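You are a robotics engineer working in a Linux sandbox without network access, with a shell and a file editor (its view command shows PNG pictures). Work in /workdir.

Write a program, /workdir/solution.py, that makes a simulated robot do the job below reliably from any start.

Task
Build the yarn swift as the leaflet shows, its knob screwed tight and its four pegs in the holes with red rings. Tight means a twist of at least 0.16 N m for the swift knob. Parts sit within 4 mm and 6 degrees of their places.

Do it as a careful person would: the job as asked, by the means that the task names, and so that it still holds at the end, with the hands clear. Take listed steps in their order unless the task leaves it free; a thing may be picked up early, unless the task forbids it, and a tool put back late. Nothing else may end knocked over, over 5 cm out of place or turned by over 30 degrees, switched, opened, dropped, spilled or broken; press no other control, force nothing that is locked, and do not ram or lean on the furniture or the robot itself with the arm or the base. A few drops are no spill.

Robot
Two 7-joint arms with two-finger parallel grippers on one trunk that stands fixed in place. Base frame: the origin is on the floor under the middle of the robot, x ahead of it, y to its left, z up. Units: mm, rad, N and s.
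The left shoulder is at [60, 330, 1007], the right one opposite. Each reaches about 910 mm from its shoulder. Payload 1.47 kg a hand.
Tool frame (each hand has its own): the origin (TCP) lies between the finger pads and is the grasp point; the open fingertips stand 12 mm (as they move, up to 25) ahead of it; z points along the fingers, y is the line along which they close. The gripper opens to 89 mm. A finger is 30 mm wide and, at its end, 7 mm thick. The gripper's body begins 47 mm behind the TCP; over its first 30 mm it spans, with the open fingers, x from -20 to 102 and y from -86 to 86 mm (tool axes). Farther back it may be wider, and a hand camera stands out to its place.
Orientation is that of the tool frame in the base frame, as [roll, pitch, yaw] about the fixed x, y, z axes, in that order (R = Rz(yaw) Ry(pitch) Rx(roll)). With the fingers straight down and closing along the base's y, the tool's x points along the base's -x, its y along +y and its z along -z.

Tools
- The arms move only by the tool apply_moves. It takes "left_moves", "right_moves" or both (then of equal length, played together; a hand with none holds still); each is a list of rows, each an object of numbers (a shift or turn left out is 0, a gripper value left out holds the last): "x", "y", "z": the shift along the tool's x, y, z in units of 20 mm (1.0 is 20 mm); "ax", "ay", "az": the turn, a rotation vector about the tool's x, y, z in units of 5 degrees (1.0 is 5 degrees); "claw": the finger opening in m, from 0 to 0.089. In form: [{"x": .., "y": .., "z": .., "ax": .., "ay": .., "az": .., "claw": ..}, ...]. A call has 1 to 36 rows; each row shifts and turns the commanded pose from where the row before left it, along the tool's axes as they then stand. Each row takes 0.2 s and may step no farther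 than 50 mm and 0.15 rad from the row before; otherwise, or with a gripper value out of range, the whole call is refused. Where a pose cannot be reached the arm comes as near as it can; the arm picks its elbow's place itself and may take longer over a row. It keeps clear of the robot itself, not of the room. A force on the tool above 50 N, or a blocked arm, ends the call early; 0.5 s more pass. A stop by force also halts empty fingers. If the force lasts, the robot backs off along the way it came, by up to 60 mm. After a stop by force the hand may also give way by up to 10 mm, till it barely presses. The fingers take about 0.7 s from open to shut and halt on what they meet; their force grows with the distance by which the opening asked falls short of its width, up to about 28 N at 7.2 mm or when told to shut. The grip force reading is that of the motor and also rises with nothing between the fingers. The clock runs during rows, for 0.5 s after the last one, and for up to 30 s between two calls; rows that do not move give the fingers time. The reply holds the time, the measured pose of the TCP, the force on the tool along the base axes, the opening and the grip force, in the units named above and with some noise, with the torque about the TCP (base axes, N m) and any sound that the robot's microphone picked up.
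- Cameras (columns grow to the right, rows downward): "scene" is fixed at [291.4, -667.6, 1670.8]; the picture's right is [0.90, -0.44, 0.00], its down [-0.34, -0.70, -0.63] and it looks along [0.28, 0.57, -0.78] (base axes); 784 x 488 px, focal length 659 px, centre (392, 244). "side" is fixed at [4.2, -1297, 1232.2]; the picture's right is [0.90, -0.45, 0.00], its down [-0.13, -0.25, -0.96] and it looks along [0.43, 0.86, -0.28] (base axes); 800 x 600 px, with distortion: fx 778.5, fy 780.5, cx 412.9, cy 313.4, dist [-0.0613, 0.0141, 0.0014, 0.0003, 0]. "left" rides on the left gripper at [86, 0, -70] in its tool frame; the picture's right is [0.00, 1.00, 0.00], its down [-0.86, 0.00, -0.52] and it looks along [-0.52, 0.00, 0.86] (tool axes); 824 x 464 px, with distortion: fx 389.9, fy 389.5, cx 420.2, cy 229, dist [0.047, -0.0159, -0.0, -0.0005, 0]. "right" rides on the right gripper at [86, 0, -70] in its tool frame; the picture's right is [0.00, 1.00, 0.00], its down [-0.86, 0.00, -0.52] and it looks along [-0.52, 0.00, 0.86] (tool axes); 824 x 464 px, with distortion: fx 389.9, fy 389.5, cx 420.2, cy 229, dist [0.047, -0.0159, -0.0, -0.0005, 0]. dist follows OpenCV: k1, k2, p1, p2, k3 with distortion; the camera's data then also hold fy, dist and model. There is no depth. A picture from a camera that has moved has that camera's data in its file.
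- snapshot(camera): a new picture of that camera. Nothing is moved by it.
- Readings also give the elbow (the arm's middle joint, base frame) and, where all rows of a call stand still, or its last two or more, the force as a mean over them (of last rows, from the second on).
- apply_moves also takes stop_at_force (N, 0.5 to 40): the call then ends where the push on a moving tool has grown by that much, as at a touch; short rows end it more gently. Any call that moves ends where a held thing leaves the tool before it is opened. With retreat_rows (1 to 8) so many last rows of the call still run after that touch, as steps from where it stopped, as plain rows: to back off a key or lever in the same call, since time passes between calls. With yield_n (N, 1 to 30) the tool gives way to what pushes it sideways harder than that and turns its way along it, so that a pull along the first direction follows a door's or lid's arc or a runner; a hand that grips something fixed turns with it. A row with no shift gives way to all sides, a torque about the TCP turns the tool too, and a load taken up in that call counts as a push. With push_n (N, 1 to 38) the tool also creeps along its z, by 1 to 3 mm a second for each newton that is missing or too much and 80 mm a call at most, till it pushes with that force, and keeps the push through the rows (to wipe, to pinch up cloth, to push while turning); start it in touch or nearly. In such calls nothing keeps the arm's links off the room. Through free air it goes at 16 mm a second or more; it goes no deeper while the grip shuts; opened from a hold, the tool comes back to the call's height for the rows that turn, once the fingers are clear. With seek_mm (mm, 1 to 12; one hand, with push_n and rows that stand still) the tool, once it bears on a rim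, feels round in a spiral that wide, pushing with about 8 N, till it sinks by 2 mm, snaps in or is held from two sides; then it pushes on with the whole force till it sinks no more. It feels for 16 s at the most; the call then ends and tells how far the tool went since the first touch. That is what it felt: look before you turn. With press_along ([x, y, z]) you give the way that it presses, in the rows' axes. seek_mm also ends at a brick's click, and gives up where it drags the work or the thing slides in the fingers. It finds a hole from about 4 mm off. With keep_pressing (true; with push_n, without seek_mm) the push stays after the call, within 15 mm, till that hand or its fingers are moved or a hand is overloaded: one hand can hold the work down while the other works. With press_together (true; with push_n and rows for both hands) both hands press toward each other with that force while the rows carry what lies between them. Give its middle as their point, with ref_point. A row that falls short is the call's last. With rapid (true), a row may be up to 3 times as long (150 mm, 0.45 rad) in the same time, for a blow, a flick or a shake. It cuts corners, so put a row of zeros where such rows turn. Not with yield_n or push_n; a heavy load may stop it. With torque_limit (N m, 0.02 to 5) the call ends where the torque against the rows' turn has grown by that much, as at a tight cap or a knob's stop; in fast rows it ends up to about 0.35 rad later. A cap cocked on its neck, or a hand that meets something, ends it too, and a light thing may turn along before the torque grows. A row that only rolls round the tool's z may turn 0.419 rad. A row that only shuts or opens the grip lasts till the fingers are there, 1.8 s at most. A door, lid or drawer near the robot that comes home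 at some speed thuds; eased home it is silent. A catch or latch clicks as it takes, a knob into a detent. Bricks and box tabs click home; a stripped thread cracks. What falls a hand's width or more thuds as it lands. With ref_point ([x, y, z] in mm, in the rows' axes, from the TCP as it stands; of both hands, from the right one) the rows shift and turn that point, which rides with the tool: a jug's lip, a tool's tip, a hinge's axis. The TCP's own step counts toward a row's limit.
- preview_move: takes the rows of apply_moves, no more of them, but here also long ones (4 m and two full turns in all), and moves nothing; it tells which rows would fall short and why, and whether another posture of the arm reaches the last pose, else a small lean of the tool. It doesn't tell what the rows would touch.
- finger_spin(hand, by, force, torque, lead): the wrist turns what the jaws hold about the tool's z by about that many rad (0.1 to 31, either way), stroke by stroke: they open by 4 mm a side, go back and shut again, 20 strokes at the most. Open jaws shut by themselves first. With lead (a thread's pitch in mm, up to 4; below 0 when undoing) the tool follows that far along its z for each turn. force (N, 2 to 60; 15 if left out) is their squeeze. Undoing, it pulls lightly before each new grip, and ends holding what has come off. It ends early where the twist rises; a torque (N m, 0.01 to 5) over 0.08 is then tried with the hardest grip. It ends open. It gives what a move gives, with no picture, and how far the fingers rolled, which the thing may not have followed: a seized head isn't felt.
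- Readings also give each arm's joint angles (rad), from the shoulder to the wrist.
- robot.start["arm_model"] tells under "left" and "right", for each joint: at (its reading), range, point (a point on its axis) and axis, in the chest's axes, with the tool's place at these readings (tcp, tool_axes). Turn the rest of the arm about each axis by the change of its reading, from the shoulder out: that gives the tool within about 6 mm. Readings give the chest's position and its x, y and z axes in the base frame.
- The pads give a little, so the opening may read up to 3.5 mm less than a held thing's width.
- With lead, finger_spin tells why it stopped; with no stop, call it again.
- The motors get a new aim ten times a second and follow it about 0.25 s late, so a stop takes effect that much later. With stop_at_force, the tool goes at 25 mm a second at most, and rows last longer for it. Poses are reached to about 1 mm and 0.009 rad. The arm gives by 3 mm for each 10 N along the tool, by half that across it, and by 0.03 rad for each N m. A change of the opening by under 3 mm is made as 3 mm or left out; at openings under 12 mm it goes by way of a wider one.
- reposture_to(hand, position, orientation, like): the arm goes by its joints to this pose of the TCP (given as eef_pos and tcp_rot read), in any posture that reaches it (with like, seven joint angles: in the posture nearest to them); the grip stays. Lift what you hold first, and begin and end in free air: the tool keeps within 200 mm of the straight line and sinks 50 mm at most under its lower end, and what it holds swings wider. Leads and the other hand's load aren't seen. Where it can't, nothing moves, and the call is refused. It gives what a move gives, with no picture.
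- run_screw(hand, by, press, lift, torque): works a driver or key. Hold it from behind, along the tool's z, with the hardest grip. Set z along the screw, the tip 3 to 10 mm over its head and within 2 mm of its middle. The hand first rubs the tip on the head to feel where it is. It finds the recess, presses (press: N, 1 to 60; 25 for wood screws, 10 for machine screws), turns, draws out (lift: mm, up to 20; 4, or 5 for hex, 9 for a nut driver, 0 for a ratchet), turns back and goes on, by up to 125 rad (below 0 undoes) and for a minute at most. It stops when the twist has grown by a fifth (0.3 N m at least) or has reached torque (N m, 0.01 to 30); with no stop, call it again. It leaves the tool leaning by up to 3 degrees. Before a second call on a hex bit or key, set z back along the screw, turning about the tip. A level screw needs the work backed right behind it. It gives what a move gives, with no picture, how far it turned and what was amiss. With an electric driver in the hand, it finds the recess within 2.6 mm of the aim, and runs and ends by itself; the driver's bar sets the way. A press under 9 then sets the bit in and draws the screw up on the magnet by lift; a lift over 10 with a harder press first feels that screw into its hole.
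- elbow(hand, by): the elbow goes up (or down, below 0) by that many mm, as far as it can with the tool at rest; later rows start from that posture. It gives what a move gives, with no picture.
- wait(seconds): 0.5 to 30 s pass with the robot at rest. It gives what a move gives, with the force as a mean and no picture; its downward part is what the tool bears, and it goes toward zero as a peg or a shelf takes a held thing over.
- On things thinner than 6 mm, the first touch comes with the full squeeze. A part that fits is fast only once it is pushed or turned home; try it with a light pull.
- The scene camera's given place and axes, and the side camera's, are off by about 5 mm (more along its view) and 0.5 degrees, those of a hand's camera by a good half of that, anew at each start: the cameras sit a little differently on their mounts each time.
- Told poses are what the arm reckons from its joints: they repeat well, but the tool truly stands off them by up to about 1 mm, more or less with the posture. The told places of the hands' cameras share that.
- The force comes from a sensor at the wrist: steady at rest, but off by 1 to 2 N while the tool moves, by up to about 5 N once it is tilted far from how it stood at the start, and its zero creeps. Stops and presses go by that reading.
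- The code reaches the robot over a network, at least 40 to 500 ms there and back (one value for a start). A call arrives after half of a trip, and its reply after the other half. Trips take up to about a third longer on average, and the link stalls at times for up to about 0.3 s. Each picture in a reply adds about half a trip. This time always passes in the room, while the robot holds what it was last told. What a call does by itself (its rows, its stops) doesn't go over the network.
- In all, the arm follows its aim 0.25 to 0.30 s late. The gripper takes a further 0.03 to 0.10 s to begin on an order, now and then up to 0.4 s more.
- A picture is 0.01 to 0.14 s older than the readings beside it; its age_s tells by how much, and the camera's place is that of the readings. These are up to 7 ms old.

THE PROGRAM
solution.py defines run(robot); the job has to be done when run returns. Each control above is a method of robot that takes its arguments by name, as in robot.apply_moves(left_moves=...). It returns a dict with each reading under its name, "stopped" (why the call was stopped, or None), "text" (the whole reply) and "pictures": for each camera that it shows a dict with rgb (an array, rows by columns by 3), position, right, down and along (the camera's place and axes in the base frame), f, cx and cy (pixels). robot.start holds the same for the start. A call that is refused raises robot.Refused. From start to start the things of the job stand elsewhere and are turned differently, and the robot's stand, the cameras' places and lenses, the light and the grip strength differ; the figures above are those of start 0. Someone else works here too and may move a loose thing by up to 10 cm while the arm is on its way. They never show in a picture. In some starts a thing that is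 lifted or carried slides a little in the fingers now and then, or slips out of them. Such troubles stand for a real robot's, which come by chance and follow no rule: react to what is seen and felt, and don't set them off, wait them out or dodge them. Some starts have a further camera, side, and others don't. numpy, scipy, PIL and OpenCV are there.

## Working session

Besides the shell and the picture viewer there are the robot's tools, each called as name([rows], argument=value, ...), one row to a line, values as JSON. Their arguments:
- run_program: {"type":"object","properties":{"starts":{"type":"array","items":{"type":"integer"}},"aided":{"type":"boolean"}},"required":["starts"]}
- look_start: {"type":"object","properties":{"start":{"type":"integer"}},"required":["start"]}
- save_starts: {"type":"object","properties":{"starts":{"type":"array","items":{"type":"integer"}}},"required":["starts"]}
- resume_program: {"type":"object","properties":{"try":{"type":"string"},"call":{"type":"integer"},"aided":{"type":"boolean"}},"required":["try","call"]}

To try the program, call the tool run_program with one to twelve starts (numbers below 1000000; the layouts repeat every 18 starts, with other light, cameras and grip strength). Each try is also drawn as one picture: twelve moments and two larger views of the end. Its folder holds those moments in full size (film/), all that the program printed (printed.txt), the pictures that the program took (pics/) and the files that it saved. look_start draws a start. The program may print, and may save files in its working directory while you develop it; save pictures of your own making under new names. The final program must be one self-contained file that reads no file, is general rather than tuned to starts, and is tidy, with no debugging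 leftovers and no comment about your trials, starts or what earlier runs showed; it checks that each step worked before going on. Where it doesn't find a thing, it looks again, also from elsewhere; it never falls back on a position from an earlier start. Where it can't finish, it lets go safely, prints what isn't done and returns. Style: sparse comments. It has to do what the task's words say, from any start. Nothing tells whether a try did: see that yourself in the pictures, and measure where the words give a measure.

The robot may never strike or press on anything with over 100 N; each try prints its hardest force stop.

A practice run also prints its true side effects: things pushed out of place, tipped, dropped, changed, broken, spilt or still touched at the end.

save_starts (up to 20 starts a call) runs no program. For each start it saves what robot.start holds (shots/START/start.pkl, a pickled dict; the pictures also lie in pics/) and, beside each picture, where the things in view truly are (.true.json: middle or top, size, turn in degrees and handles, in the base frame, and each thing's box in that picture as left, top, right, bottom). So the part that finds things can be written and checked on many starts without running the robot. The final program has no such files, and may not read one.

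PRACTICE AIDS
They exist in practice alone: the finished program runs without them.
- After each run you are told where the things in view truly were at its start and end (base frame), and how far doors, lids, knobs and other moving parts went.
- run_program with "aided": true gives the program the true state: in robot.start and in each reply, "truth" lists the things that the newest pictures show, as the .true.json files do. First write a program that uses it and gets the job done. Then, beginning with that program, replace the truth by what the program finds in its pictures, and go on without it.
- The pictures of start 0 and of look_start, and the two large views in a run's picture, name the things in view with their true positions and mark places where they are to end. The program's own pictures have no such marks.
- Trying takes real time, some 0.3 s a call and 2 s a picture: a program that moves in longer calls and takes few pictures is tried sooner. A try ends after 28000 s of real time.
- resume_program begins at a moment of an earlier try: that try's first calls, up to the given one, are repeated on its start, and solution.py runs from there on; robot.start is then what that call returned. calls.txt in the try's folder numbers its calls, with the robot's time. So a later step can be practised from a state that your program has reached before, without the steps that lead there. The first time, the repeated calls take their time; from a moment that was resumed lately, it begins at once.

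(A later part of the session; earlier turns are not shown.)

run_program(starts=[112,113,114,115,116,117,118,119,120,121,122,123], aided=false)

```text
start 112: the program ran to its end; ended at 742 s after 325 calls; force stops 0; side effects: none; picture: runs/051_start112/film.png
truly, at the start (base frame, mm): swift base middle [617.0, -94.0, 758.0], turned 89.0 degrees; bearing ring middle [433.0, -36.0, 728.0], turned -123.0 degrees; lower swift arm middle [584.0, 110.0, 730.0], turned 2.0 degrees; upper swift arm middle [579.0, -340.0, 730.0], turned -1.0 degrees; swift peg middle [554.0, 43.0, 783.0], turned -91.0 degrees; swift peg middle [618.0, 42.0, 783.0], turned -91.0 degrees; swift peg middle [533.0, -274.0, 783.0], turned -79.0 degrees; swift peg middle [596.0, -262.0, 783.0], turned -79.0 degrees; swift knob middle [452.0, -274.0, 729.0], turned 85.0 degrees; peg block middle [586.0, 43.0, 732.0], turned -91.0 degrees; peg block middle [564.0, -268.0, 732.0], turned -79.0 degrees; braiding stand leg middle [680.0, -521.0, 821.0], turned -90.0 degrees; braiding stand top middle [530.0, -555.0, 743.0], turned -90.0 degrees; rest block middle [530.0, -555.0, 727.0], turned -90.0 degrees; braiding stand leg middle [680.0, -589.0, 821.0], turned -90.0 degrees; braiding stand leg middle [740.0, -521.0, 821.0], turned -90.0 degrees
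truly, at the end (base frame, mm): swift base middle [617.0, -94.0, 758.0], turned 89.0 degrees; bearing ring middle [617.0, -95.0, 758.0], turned -133.0 degrees; lower swift arm middle [617.0, -94.0, 776.0], turned 49.0 degrees; upper swift arm middle [617.0, -94.0, 776.0], turned -41.0 degrees; swift peg middle [541.0, -183.0, 825.0], turned -120.0 degrees; swift peg middle [528.0, -18.0, 825.0], turned -97.0 degrees; swift peg middle [694.0, -6.0, 825.0], turned -59.0 degrees; swift peg middle [706.0, -171.0, 825.0], turned -56.0 degrees; swift knob middle [617.0, -94.0, 796.0], turned 34.0 degrees; braiding stand top middle [530.0, -555.0, 743.0], turned -90.0 degrees; rest block middle [530.0, -555.0, 727.0], turned -90.0 degrees; braiding stand leg middle [680.0, -521.0, 821.0], turned -90.0 degrees; braiding stand leg middle [680.0, -589.0, 821.0], turned -90.0 degrees; large counterweight middle [465.0, -730.0, 726.0], turned -90.0 degrees; braiding stand leg middle [740.0, -521.0, 821.0], turned -90.0 degrees; peg block middle [564.0, -268.0, 732.0], turned -79.0 degrees
The swift is built, its knob is tight and its four pegs are in the red-ringed holes.

start 113: the program ran to its end; ended at 713 s after 332 calls; force stops 0; side effects: none; picture: runs/051_start113/film.png
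truly, at the start (base frame, mm): swift base middle [591.0, -53.0, 758.0], turned 142.0 degrees; bearing ring middle [428.0, 73.0, 728.0], turned -85.0 degrees; lower swift arm middle [568.0, 186.0, 730.0], turned 175.0 degrees; upper swift arm middle [615.0, -317.0, 730.0], turned 5.0 degrees; swift peg middle [551.0, 97.0, 783.0], turned -76.0 degrees; swift peg middle [613.0, 112.0, 783.0], turned -76.0 degrees; swift peg middle [480.0, -203.0, 783.0], turned -107.0 degrees; swift peg middle [541.0, -222.0, 783.0], turned -107.0 degrees; swift knob middle [368.0, -19.0, 729.0], turned 114.0 degrees; peg block middle [582.0, 104.0, 732.0], turned -76.0 degrees; peg block middle [511.0, -213.0, 732.0], turned -107.0 degrees; braiding stand leg middle [630.0, -471.0, 821.0], turned -90.0 degrees; braiding stand top middle [480.0, -505.0, 743.0], turned -90.0 degrees; rest block middle [480.0, -505.0, 727.0], turned -90.0 degrees; braiding stand leg middle [690.0, -471.0, 821.0], turned -90.0 degrees
truly, at the end (base frame, mm): swift base middle [589.0, -55.0, 758.0], turned 143.0 degrees; bearing ring middle [589.0, -55.0, 758.0], turned -85.0 degrees; lower swift arm middle [588.0, -55.0, 776.0], turned 124.0 degrees; upper swift arm middle [588.0, -55.0, 776.0], turned 34.0 degrees; swift peg middle [492.0, -121.0, 825.0], turned -47.0 degrees; swift peg middle [523.0, 42.0, 825.0], turned -82.0 degrees; swift peg middle [654.0, -152.0, 825.0], turned -99.0 degrees; swift peg middle [685.0, 11.0, 825.0], turned -112.0 degrees; swift knob middle [589.0, -55.0, 796.0], turned 131.0 degrees; braiding stand top middle [480.0, -505.0, 743.0], turned -90.0 degrees; braiding stand leg middle [630.0, -471.0, 821.0], turned -90.0 degrees; braiding stand leg middle [630.0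, -539.0, 821.0], turned -90.0 degrees; rest block middle [480.0, -505.0, 727.0], turned -90.0 degrees; braiding stand leg middle [690.0, -471.0, 821.0], turned -90.0 degrees; braiding stand leg middle [690.0, -539.0, 821.0], turned -90.0 degrees; large counterweight middle [415.0, -680.0, 726.0], turned -90.0 degrees
The swift is built, its knob is tight and its four pegs are in the red-ringed holes.

start 114: the program ran to its end; ended at 689 s after 312 calls; force stops 0; side effects: none; picture: runs/051_start114/film.png
truly, at the start (base frame, mm): swift base middle [472.0, -66.0, 758.0], turned -89.0 degrees; bearing ring middle [610.0, -35.0, 728.0], turned 104.0 degrees; lower swift arm middle [526.0, 219.0, 730.0], turned 179.0 degrees; upper swift arm middle [483.0, -318.0, 730.0], turned -20.0 degrees; swift peg middle [571.0, 130.0, 783.0], turned -126.0 degrees; swift peg middle [623.0, 93.0, 783.0], turned -126.0 degrees; swift peg middle [475.0, -187.0, 783.0], turned -95.0 degrees; swift peg middle [539.0, -192.0, 783.0], turned -95.0 degrees; swift knob middle [603.0, -106.0, 729.0], turned 20.0 degrees; peg block middle [507.0, -190.0, 732.0], turned -95.0 degrees; peg block middle [597.0, 112.0, 732.0], turned -126.0 degrees; braiding stand leg middle [580.0, -471.0, 821.0], turned -90.0 degrees; braiding stand leg middle [640.0, -471.0, 821.0], turned -90.0 degrees; braiding stand top middle [430.0, -505.0, 743.0], turned -90.0 degrees; rest block middle [430.0, -505.0, 727.0], turned -90.0 degrees; braiding stand leg middle [580.0, -539.0, 821.0], turned -90.0 degrees
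truly, at the end (base frame, mm): swift base middle [471.0, -67.0, 758.0], turned -92.0 degrees; bearing ring middle [471.0, -67.0, 758.0], turned 131.0 degrees; lower swift arm middle [471.0, -67.0, 776.0], turned 135.0 degrees; upper swift arm middle [471.0, -67.0, 776.0], turned 45.0 degrees; swift peg middle [388.0, 16.0, 825.0], turned -150.0 degrees; swift peg middle [554.0, 16.0, 825.0], turned -179.0 degrees; swift peg middle [554.0, -149.0, 825.0], turned -68.0 degrees; swift peg middle [388.0, -149.0, 825.0], turned -12.0 degrees; swift knob middle [471.0, -67.0, 796.0], turned 10.0 degrees; braiding stand leg middle [580.0, -471.0, 821.0], turned -90.0 degrees; braiding stand leg middle [580.0, -539.0, 821.0], turned -90.0 degrees; braiding stand top middle [430.0, -505.0, 743.0], turned -90.0 degrees; rest block middle [430.0, -505.0, 727.0], turned -90.0 degrees; braiding stand leg middle [640.0, -471.0, 821.0], turned -90.0 degrees; braiding stand leg middle [640.0, -539.0, 821.0], turned -90.0 degrees; leg block middle [610.0, -505.0, 733.0], turned -90.0 degrees
The swift is built, its knob is tight and its four pegs are in the red-ringed holes.

start 115: the program ran to its end; ended at 693 s after 327 calls; force stops 0; side effects: none; picture: runs/051_start115/film.png
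truly, at the start (base frame, mm): swift base middle [595.0, -78.0, 758.0], turned 178.0 degrees; bearing ring middle [488.0, 63.0, 728.0], turned 74.0 degrees; lower swift arm middle [554.0, 146.0, 730.0], turned -1.0 degrees; upper swift arm middle [415.0, -145.0, 730.0], turned -96.0 degrees; swift peg middle [591.0, 80.0, 783.0], turned -103.0 degrees; swift peg middle [653.0, 66.0, 783.0], turned -103.0 degrees; swift peg middle [615.0, -263.0, 783.0], turned -84.0 degrees; swift peg middle [679.0, -256.0, 783.0], turned -84.0 degrees; swift knob middle [596.0, -191.0, 729.0], turned 147.0 degrees; peg block middle [622.0, 73.0, 732.0], turned -103.0 degrees; leaflet middle [855.0, -58.0, 853.0], turned -86.0 degrees; peg block middle [647.0, -260.0, 732.0], turned -84.0 degrees; braiding stand leg middle [630.0, -521.0, 821.0], turned -90.0 degrees
truly, at the end (base frame, mm): swift base middle [595.0, -78.0, 758.0], turned 171.0 degrees; bearing ring middle [595.0, -78.0, 758.0], turned 27.0 degrees; lower swift arm middle [595.0, -78.0, 776.0], turned -54.0 degrees; upper swift arm middle [595.0, -78.0, 776.0], turned -144.0 degrees; swift peg middle [689.0, -10.0, 825.0], turned -133.0 degrees; swift peg middle [526.0, 17.0, 825.0], turned -134.0 degrees; swift peg middle [500.0, -146.0, 825.0], turned -111.0 degrees; swift peg middle [663.0, -173.0, 825.0], turned -133.0 degrees; swift knob middle [595.0, -78.0, 796.0], turned 161.0 degrees; braiding stand top middle [480.0, -555.0, 743.0], turned -90.0 degrees; braiding stand leg middle [630.0, -521.0, 821.0], turned -90.0 degrees; rest block middle [480.0, -555.0, 727.0], turned -90.0 degrees; braiding stand leg middle [630.0, -589.0, 821.0], turned -90.0 degrees; braiding stand leg middle [690.0, -521.0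, 821.0], turned -90.0 degrees; braiding stand leg middle [690.0, -589.0, 821.0], turned -90.0 degrees; large counterweight middle [415.0, -730.0, 726.0], turned -90.0 degrees
The swift is built, its knob is tight and its four pegs are in the red-ringed holes.

start 116: the program ran to its end; ended at 750 s after 335 calls; force stops 0; side effects: none; picture: runs/051_start116/film.png
truly, at the start (base frame, mm): swift base middle [427.0, 6.0, 758.0], turned 179.0 degrees; bearing ring middle [453.0, -135.0, 728.0], turned -89.0 degrees; lower swift arm middle [598.0, 152.0, 730.0], turned 0.0 degrees; upper swift arm middle [524.0, -347.0, 730.0], turned 157.0 degrees; swift peg middle [563.0, -66.0, 783.0], turned -58.0 degrees; swift peg middle [617.0, -32.0, 783.0], turned -58.0 degrees; swift peg middle [458.0, -200.0, 783.0], turned -88.0 degrees; swift peg middle [522.0, -198.0, 783.0], turned -88.0 degrees; swift knob middle [639.0, -169.0, 729.0], turned -37.0 degrees; peg block middle [490.0, -199.0, 732.0], turned -88.0 degrees; peg block middle [590.0, -49.0, 732.0], turned -58.0 degrees; braiding stand leg middle [630.0, -521.0, 821.0], turned -90.0 degrees
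truly, at the end (base frame, mm): swift base middle [425.0, 6.0, 758.0], turned 179.0 degrees; bearing ring middle [425.0, 6.0, 758.0], turned -128.0 degrees; lower swift arm middle [425.0, 6.0, 776.0], turned -64.0 degrees; upper swift arm middle [425.0, 6.0, 776.0], turned -154.0 degrees; swift peg middle [320.0, -46.0, 825.0], turned -29.0 degrees; swift peg middle [477.0, -98.0, 825.0], turned -75.0 degrees; swift peg middle [530.0, 58.0, 825.0], turned -98.0 degrees; swift peg middle [373.0, 111.0, 825.0], turned -52.0 degrees; swift knob middle [425.0, 6.0, 796.0], turned -9.0 degrees; braiding stand top middle [480.0, -555.0, 743.0], turned -90.0 degrees; braiding stand leg middle [630.0, -521.0, 821.0], turned -90.0 degrees; rest block middle [480.0, -555.0, 727.0], turned -90.0 degrees; braiding stand leg middle [630.0, -589.0, 821.0], turned -90.0 degrees; braiding stand leg middle [690.0, -521.0, 821.0], turned -90.0 degrees; braiding stand leg middle [690.0, -589.0, 821.0], turned -90.0 degrees; large counterweight middle [415.0, -730.0, 726.0], turned -90.0 degrees
The swift is built, its knob is tight and its four pegs are in the red-ringed holes.

start 117: the program ran to its end; ended at 837 s after 339 calls; force stops 0; side effects: none; picture: runs/051_start117/film.png
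truly, at the start (base frame, mm): swift base middle [602.0, -63.0, 758.0], turned 156.0 degrees; bearing ring middle [528.0, 134.0, 728.0], turned 11.0 degrees; lower swift arm middle [589.0, 212.0, 730.0], turned 0.0 degrees; upper swift arm middle [577.0, -332.0, 730.0], turned 15.0 degrees; swift peg middle [620.0, 113.0, 783.0], turned -111.0 degrees; swift peg middle [680.0, 90.0, 783.0], turned -111.0 degrees; swift peg middle [582.0, -218.0, 783.0], turned -91.0 degrees; swift peg middle [646.0, -219.0, 783.0], turned -91.0 degrees; swift knob middle [456.0, -94.0, 729.0], turned 76.0 degrees; peg block middle [614.0, -219.0, 732.0], turned -91.0 degrees; peg block middle [650.0, 102.0, 732.0], turned -111.0 degrees; braiding stand leg middle [630.0, -471.0, 821.0], turned -90.0 degrees; braiding stand top middle [480.0, -505.0, 743.0], turned -90.0 degrees; rest block middle [480.0, -505.0, 727.0], turned -90.0 degrees; braiding stand leg middle [690.0, -471.0, 821.0], turned -90.0 degrees
truly, at the end (base frame, mm): swift base middle [602.0, -63.0, 758.0], turned 154.0 degrees; bearing ring middle [602.0, -63.0, 758.0], turned 0.0 degrees; lower swift arm middle [602.0, -63.0, 776.0], turned -51.0 degrees; upper swift arm middle [602.0, -63.0, 776.0], turned 38.0 degrees; swift peg middle [694.0, 9.0, 825.0], turned -130.0 degrees; swift peg middle [529.0, 28.0, 825.0], turned -108.0 degrees; swift peg middle [510.0, -136.0, 825.0], turned -85.0 degrees; swift peg middle [675.0, -155.0, 825.0], turned -46.0 degrees; swift knob middle [602.0, -63.0, 796.0], turned 96.0 degrees; braiding stand top middle [480.0, -505.0, 743.0], turned -90.0 degrees; braiding stand leg middle [630.0, -471.0, 821.0], turned -90.0 degrees; braiding stand leg middle [630.0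, -539.0, 821.0], turned -90.0 degrees; rest block middle [480.0, -505.0, 727.0], turned -90.0 degrees; braiding stand leg middle [690.0, -471.0, 821.0], turned -90.0 degrees; braiding stand leg middle [690.0, -539.0, 821.0], turned -90.0 degrees; large counterweight middle [415.0, -680.0, 726.0], turned -90.0 degrees
The swift is built, its knob is tight and its four pegs are in the red-ringed holes.

start 118: the program ran to its end; ended at 824 s after 339 calls; force stops 0; side effects: none; picture: runs/051_start118/film.png
truly, at the start (base frame, mm): swift base middle [674.0, -105.0, 758.0], turned 133.0 degrees; bearing ring middle [494.0, -62.0, 728.0], turned 142.0 degrees; lower swift arm middle [597.0, 143.0, 730.0], turned -3.0 degrees; upper swift arm middle [619.0, -400.0, 730.0], turned -9.0 degrees; swift peg middle [533.0, 53.0, 783.0], turned -74.0 degrees; swift peg middle [595.0, 70.0, 783.0], turned -74.0 degrees; swift peg middle [605.0, -281.0, 783.0], turned -84.0 degrees; swift peg middle [668.0, -274.0, 783.0], turned -84.0 degrees; swift knob middle [487.0, -202.0, 729.0], turned 165.0 degrees; peg block middle [564.0, 62.0, 732.0], turned -74.0 degrees; peg block middle [637.0, -278.0, 732.0], turned -84.0 degrees
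truly, at the end (base frame, mm): swift base middle [674.0, -106.0, 758.0], turned 132.0 degrees; bearing ring middle [674.0, -106.0, 758.0], turned 142.0 degrees; lower swift arm middle [674.0, -106.0, 776.0], turned -47.0 degrees; upper swift arm middle [674.0, -106.0, 776.0], turned 43.0 degrees; swift peg middle [595.0, -20.0, 825.0], turned -58.0 degrees; swift peg middle [588.0, -185.0, 825.0], turned -81.0 degrees; swift peg middle [760.0, -27.0, 825.0], turned -81.0 degrees; swift peg middle [753.0, -192.0, 825.0], turned -104.0 degrees; swift knob middle [674.0, -106.0, 796.0], turned 169.0 degrees; braiding stand top middle [530.0, -555.0, 743.0], turned -90.0 degrees; rest block middle [530.0, -555.0, 727.0], turned -90.0 degrees; braiding stand leg middle [680.0, -521.0, 821.0], turned -90.0 degrees; braiding stand leg middle [680.0, -589.0, 821.0], turned -90.0 degrees; braiding stand leg middle [740.0, -521.0, 821.0], turned -90.0 degrees; large counterweight middle [465.0, -730.0, 726.0], turned -90.0 degrees; braiding stand leg middle [740.0, -589.0, 821.0], turned -90.0 degrees
The swift is built, its knob is tight and its four pegs are in the red-ringed holes.

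start 119: the program ran to its end; ended at 736 s after 331 calls; force stops 0; side effects: none; picture: runs/051_start119/film.png
truly, at the start (base frame, mm): swift base middle [548.0, -60.0, 758.0], turned -87.0 degrees; bearing ring middle [583.0, 198.0, 728.0], turned -33.0 degrees; lower swift arm middle [661.0, 18.0, 730.0], turned 89.0 degrees; upper swift arm middle [554.0, -301.0, 730.0], turned -169.0 degrees; swift peg middle [470.0, 90.0, 783.0], turned -74.0 degrees; swift peg middle [532.0, 108.0, 783.0], turned -74.0 degrees; swift peg middle [547.0, -205.0, 783.0], turned -91.0 degrees; swift peg middle [611.0, -206.0, 783.0], turned -91.0 degrees; swift knob middle [389.0, 59.0, 729.0], turned 27.0 degrees; peg block middle [579.0, -205.0, 732.0], turned -91.0 degrees; braiding stand leg middle [630.0, -471.0, 821.0], turned -90.0 degrees; peg block middle [501.0, 99.0, 732.0], turned -74.0 degrees; braiding stand leg middle [690.0, -471.0, 821.0], turned -90.0 degrees; braiding stand top middle [480.0, -505.0, 743.0], turned -90.0 degrees; braiding stand leg middle [630.0, -539.0, 821.0], turned -90.0 degrees; rest block middle [480.0, -505.0, 727.0], turned -90.0 degrees
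truly, at the end (base frame, mm): swift base middle [542.0, -58.0, 758.0], turned -87.0 degrees; bearing ring middle [542.0, -58.0, 758.0], turned -84.0 degrees; lower swift arm middle [542.0, -58.0, 776.0], turned 151.0 degrees; upper swift arm middle [543.0, -58.0, 776.0], turned -119.0 degrees; swift peg middle [486.0, -161.0, 825.0], turned -61.0 degrees; swift peg middle [441.0, -1.0, 825.0], turned -109.0 degrees; swift peg middle [644.0, -116.0, 825.0], turned -107.0 degrees; swift peg middle [599.0, 44.0, 825.0], turned -63.0 degrees; swift knob middle [542.0, -58.0, 796.0], turned 30.0 degrees; braiding stand top middle [480.0, -505.0, 743.0], turned -90.0 degrees; braiding stand leg middle [630.0, -471.0, 821.0], turned -90.0 degrees; braiding stand leg middle [630.0, -539.0, 821.0], turned -90.0 degrees; rest block middle [480.0, -505.0, 727.0], turned -90.0 degrees; braiding stand leg middle [690.0, -471.0, 821.0], turned -90.0 degrees; braiding stand leg middle [690.0, -539.0, 821.0], turned -90.0 degrees; large counterweight middle [415.0, -680.0, 726.0], turned -90.0 degrees
The swift is built, its knob is tight and its four pegs are in the red-ringed holes.

start 120: the program ran to its end; ended at 717 s after 328 calls; force stops 0; side effects: none; picture: runs/051_start120/film.png
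truly, at the start (base frame, mm): swift base middle [569.0, -80.0, 758.0], turned -75.0 degrees; bearing ring middle [401.0, -205.0, 728.0], turned -160.0 degrees; lower swift arm middle [535.0, 157.0, 730.0], turned -3.0 degrees; upper swift arm middle [577.0, -334.0, 730.0], turned 175.0 degrees; swift peg middle [617.0, 65.0, 783.0], turned -100.0 degrees; swift peg middle [680.0, 54.0, 783.0], turned -100.0 degrees; swift peg middle [522.0, -229.0, 783.0], turned -103.0 degrees; swift peg middle [584.0, -243.0, 783.0], turned -103.0 degrees; swift knob middle [430.0, 68.0, 729.0], turned 34.0 degrees; peg block middle [553.0, -236.0, 732.0], turned -103.0 degrees; braiding stand leg middle [630.0, -521.0, 821.0], turned -90.0 degrees; peg block middle [648.0, 59.0, 732.0], turned -100.0 degrees; braiding stand leg middle [690.0, -521.0, 821.0], turned -90.0 degrees; braiding stand top middle [480.0, -555.0, 743.0], turned -90.0 degrees; braiding stand leg middle [630.0, -589.0, 821.0], turned -90.0 degrees; rest block middle [480.0, -555.0, 727.0], turned -90.0 degrees
truly, at the end (base frame, mm): swift base middle [568.0, -79.0, 758.0], turned -75.0 degrees; bearing ring middle [568.0, -79.0, 758.0], turned -70.0 degrees; lower swift arm middle [568.0, -80.0, 776.0], turned -66.0 degrees; upper swift arm middle [568.0, -79.0, 776.0], turned -156.0 degrees; swift peg middle [521.0, 27.0, 825.0], turned -101.0 degrees; swift peg middle [462.0, -127.0, 825.0], turned 172.0 degrees; swift peg middle [675.0, -32.0, 825.0], turned -77.0 degrees; swift peg middle [616.0, -186.0, 825.0], turned -111.0 degrees; swift knob middle [568.0, -79.0, 796.0], turned 44.0 degrees; braiding stand top middle [480.0, -555.0, 743.0], turned -90.0 degrees; braiding stand leg middle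 [630.0, -521.0, 821.0], turned -90.0 degrees; rest block middle [480.0, -555.0, 727.0], turned -90.0 degrees; braiding stand leg middle [630.0, -589.0, 821.0], turned -90.0 degrees; braiding stand leg middle [690.0, -521.0, 821.0], turned -90.0 degrees; braiding stand leg middle [690.0, -589.0, 821.0], turned -90.0 degrees; large counterweight middle [415.0, -730.0, 726.0], turned -90.0 degrees
The swift is built, its knob is tight and its four pegs are in the red-ringed holes.

start 121: the program ran to its end; ended at 746 s after 338 calls; force stops 0; side effects: none; picture: runs/051_start121/film.png
truly, at the start (base frame, mm): swift base middle [570.0, 32.0, 758.0], turned -74.0 degrees; bearing ring middle [706.0, 91.0, 728.0], turned -126.0 degrees; lower swift arm middle [603.0, 293.0, 730.0], turned 0.0 degrees; upper swift arm middle [562.0, -236.0, 730.0], turned -179.0 degrees; swift peg middle [567.0, 221.0, 783.0], turned -113.0 degrees; swift peg middle [626.0, 197.0, 783.0], turned -113.0 degrees; swift peg middle [638.0, -111.0, 783.0], turned -92.0 degrees; swift peg middle [702.0, -113.0, 783.0], turned -92.0 degrees; swift knob middle [559.0, -107.0, 729.0], turned -2.0 degrees; peg block middle [596.0, 209.0, 732.0], turned -113.0 degrees; braiding stand leg middle [680.0, -371.0, 821.0], turned -90.0 degrees; braiding stand top middle [530.0, -405.0, 743.0], turned -90.0 degrees; peg block middle [670.0, -112.0, 732.0], turned -92.0 degrees; rest block middle [530.0, -405.0, 727.0], turned -90.0 degrees; braiding stand leg middle [680.0, -439.0, 821.0], turned -90.0 degrees; braiding stand leg middle [740.0, -371.0, 821.0], turned -90.0 degrees
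truly, at the end (base frame, mm): swift base middle [570.0, 32.0, 758.0], turned -74.0 degrees; bearing ring middle [570.0, 32.0, 758.0], turned -136.0 degrees; lower swift arm middle [570.0, 32.0, 776.0], turned -35.0 degrees; upper swift arm middle [570.0, 32.0, 776.0], turned -125.0 degrees; swift peg middle [637.0, 127.0, 825.0], turned -137.0 degrees; swift peg middle [502.0, -63.0, 825.0], turned -113.0 degrees; swift peg middle [475.0, 100.0, 825.0], turned -73.0 degrees; swift peg middle [665.0, -36.0, 825.0], turned -68.0 degrees; swift knob middle [570.0, 32.0, 796.0], turned -95.0 degrees; braiding stand top middle [530.0, -405.0, 743.0], turned -90.0 degrees; large counterweight middle [465.0, -580.0, 726.0], turned -90.0 degrees; rest block middle [530.0, -405.0, 727.0], turned -90.0 degrees; braiding stand leg middle [680.0, -439.0, 821.0], turned -90.0 degrees; braiding stand leg middle [680.0, -371.0, 821.0], turned -90.0 degrees; braiding stand leg middle [740.0, -439.0, 821.0], turned -90.0 degrees; braiding stand base middle [630.0, -625.0, 747.0], turned -90.0 degrees
The swift is built, its knob is tight and its four pegs are in the red-ringed holes.

start 122: the program ran to its end; ended at 856 s after 379 calls; force stops 0; side effects: none; picture: runs/051_start122/film.png
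truly, at the start (base frame, mm): swift base middle [616.0, -87.0, 758.0], turned 70.0 degrees; bearing ring middle [487.0, -279.0, 728.0], turned -13.0 degrees; lower swift arm middle [633.0, 162.0, 730.0], turned -6.0 degrees; upper swift arm middle [592.0, -362.0, 730.0], turned -171.0 degrees; swift peg middle [660.0, 65.0, 783.0], turned -93.0 degrees; swift peg middle [724.0, 62.0, 783.0], turned -93.0 degrees; swift peg middle [616.0, -257.0, 783.0], turned -90.0 degrees; swift peg middle [680.0, -257.0, 783.0], turned -90.0 degrees; swift knob middle [473.0, -75.0, 729.0], turned -140.0 degrees; braiding stand leg middle [680.0, -521.0, 821.0], turned -90.0 degrees; peg block middle [692.0, 64.0, 732.0], turned -93.0 degrees; peg block middle [648.0, -257.0, 732.0], turned -90.0 degrees; braiding stand leg middle [740.0, -521.0, 821.0], turned -90.0 degrees; braiding stand leg middle [680.0, -589.0, 821.0], turned -90.0 degrees; braiding stand top middle [530.0, -555.0, 743.0], turned -90.0 degrees; rest block middle [530.0, -555.0, 727.0], turned -90.0 degrees
truly, at the end (base frame, mm): swift base middle [615.0, -87.0, 758.0], turned 69.0 degrees; bearing ring middle [616.0, -86.0, 758.0], turned -74.0 degrees; lower swift arm middle [615.0, -86.0, 776.0], turned -51.0 degrees; upper swift arm middle [615.0, -86.0, 776.0], turned -141.0 degrees; swift peg middle [543.0, 5.0, 825.0], turned -106.0 degrees; swift peg middle [707.0, -13.0, 825.0], turned -47.0 degrees; swift peg middle [689.0, -178.0, 825.0], turned -85.0 degrees; swift peg middle [524.0, -159.0, 825.0], turned -40.0 degrees; swift knob middle [615.0, -87.0, 796.0], turned 161.0 degrees; braiding stand top middle [530.0, -555.0, 743.0], turned -90.0 degrees; rest block middle [530.0, -555.0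, 727.0], turned -90.0 degrees; braiding stand leg middle [680.0, -521.0, 821.0], turned -90.0 degrees; braiding stand leg middle [680.0, -589.0, 821.0], turned -90.0 degrees; large counterweight middle [465.0, -730.0, 726.0], turned -90.0 degrees; braiding stand leg middle [740.0, -521.0, 821.0], turned -90.0 degrees; braiding stand leg middle [740.0, -589.0, 821.0], turned -90.0 degrees
Setback: the bearing ring has slipped out of the fingers.
The swift is built, its knob is tight and its four pegs are in the red-ringed holes.

start 123: the program ran to its end; ended at 811 s after 319 calls; force stops 0; side effects: none; picture: runs/051_start123/film.png
truly, at the start (base frame, mm): swift base middle [554.0, -72.0, 758.0], turned 10.0 degrees; bearing ring middle [437.0, -267.0, 728.0], turned 168.0 degrees; lower swift arm middle [561.0, 207.0, 730.0], turned -4.0 degrees; upper swift arm middle [569.0, -357.0, 730.0], turned -169.0 degrees; swift peg middle [631.0, 93.0, 783.0], turned -80.0 degrees; swift peg middle [694.0, 104.0, 783.0], turned -80.0 degrees; swift peg middle [536.0, -241.0, 783.0], turned -76.0 degrees; swift peg middle [599.0, -226.0, 783.0], turned -76.0 degrees; swift knob middle [401.0, 17.0, 729.0], turned 53.0 degrees; peg block middle [663.0, 99.0, 732.0], turned -80.0 degrees; peg block middle [568.0, -233.0, 732.0], turned -76.0 degrees; braiding stand leg middle [630.0, -471.0, 821.0], turned -90.0 degrees
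truly, at the end (base frame, mm): swift base middle [553.0, -73.0, 758.0], turned 6.0 degrees; bearing ring middle [553.0, -73.0, 758.0], turned -131.0 degrees; lower swift arm middle [553.0, -73.0, 776.0], turned -55.0 degrees; upper swift arm middle [553.0, -73.0, 776.0], turned -145.0 degrees; swift peg middle [458.0, -141.0, 825.0], turned -133.0 degrees; swift peg middle [649.0, -5.0, 825.0], turned -115.0 degrees; swift peg middle [486.0, 23.0, 825.0], turned -22.0 degrees; swift peg middle [621.0, -168.0, 825.0], turned -64.0 degrees; swift knob middle [553.0, -73.0, 796.0], turned 52.0 degrees; braiding stand top middle [480.0, -505.0, 743.0], turned -90.0 degrees; braiding stand leg middle [630.0, -471.0, 821.0], turned -90.0 degrees; braiding stand leg middle [630.0, -539.0, 821.0], turned -90.0 degrees; rest block middle [480.0, -505.0, 727.0], turned -90.0 degrees; braiding stand leg middle [690.0, -471.0, 821.0], turned -90.0 degrees; braiding stand leg middle [690.0, -539.0, 821.0], turned -90.0 degrees; large counterweight middle [415.0, -680.0, 726.0], turned -90.0 degrees
The swift is built, its knob is tight and its four pegs are in the red-ringed holes.
```

```bash
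cd /workdir && ls runs/051_start112 && cat runs/051_start122/printed.txt | head -20 && grep -n -i "spin" runs/051_start112/calls.txt | head -20; md5sum solution.py; cp solution.py old/solution_run051.py
```

```text
calls.txt
film
film.png
pics
printed.txt
solution.py
Setback: the bearing ring has slipped out of the fingers.
The swift is built, its knob is tight and its four pegs are in the red-ringed holes.
151:151 309.8 s finger_spin
153:153 339.8 s finger_spin
155:155 369.1 s finger_spin
157:157 399.1 s finger_spin
159:159 428.8 s finger_spin
161:161 464.9 s finger_spin
8746bfbbc1ed8201980e393f632215ef  solution.py
```

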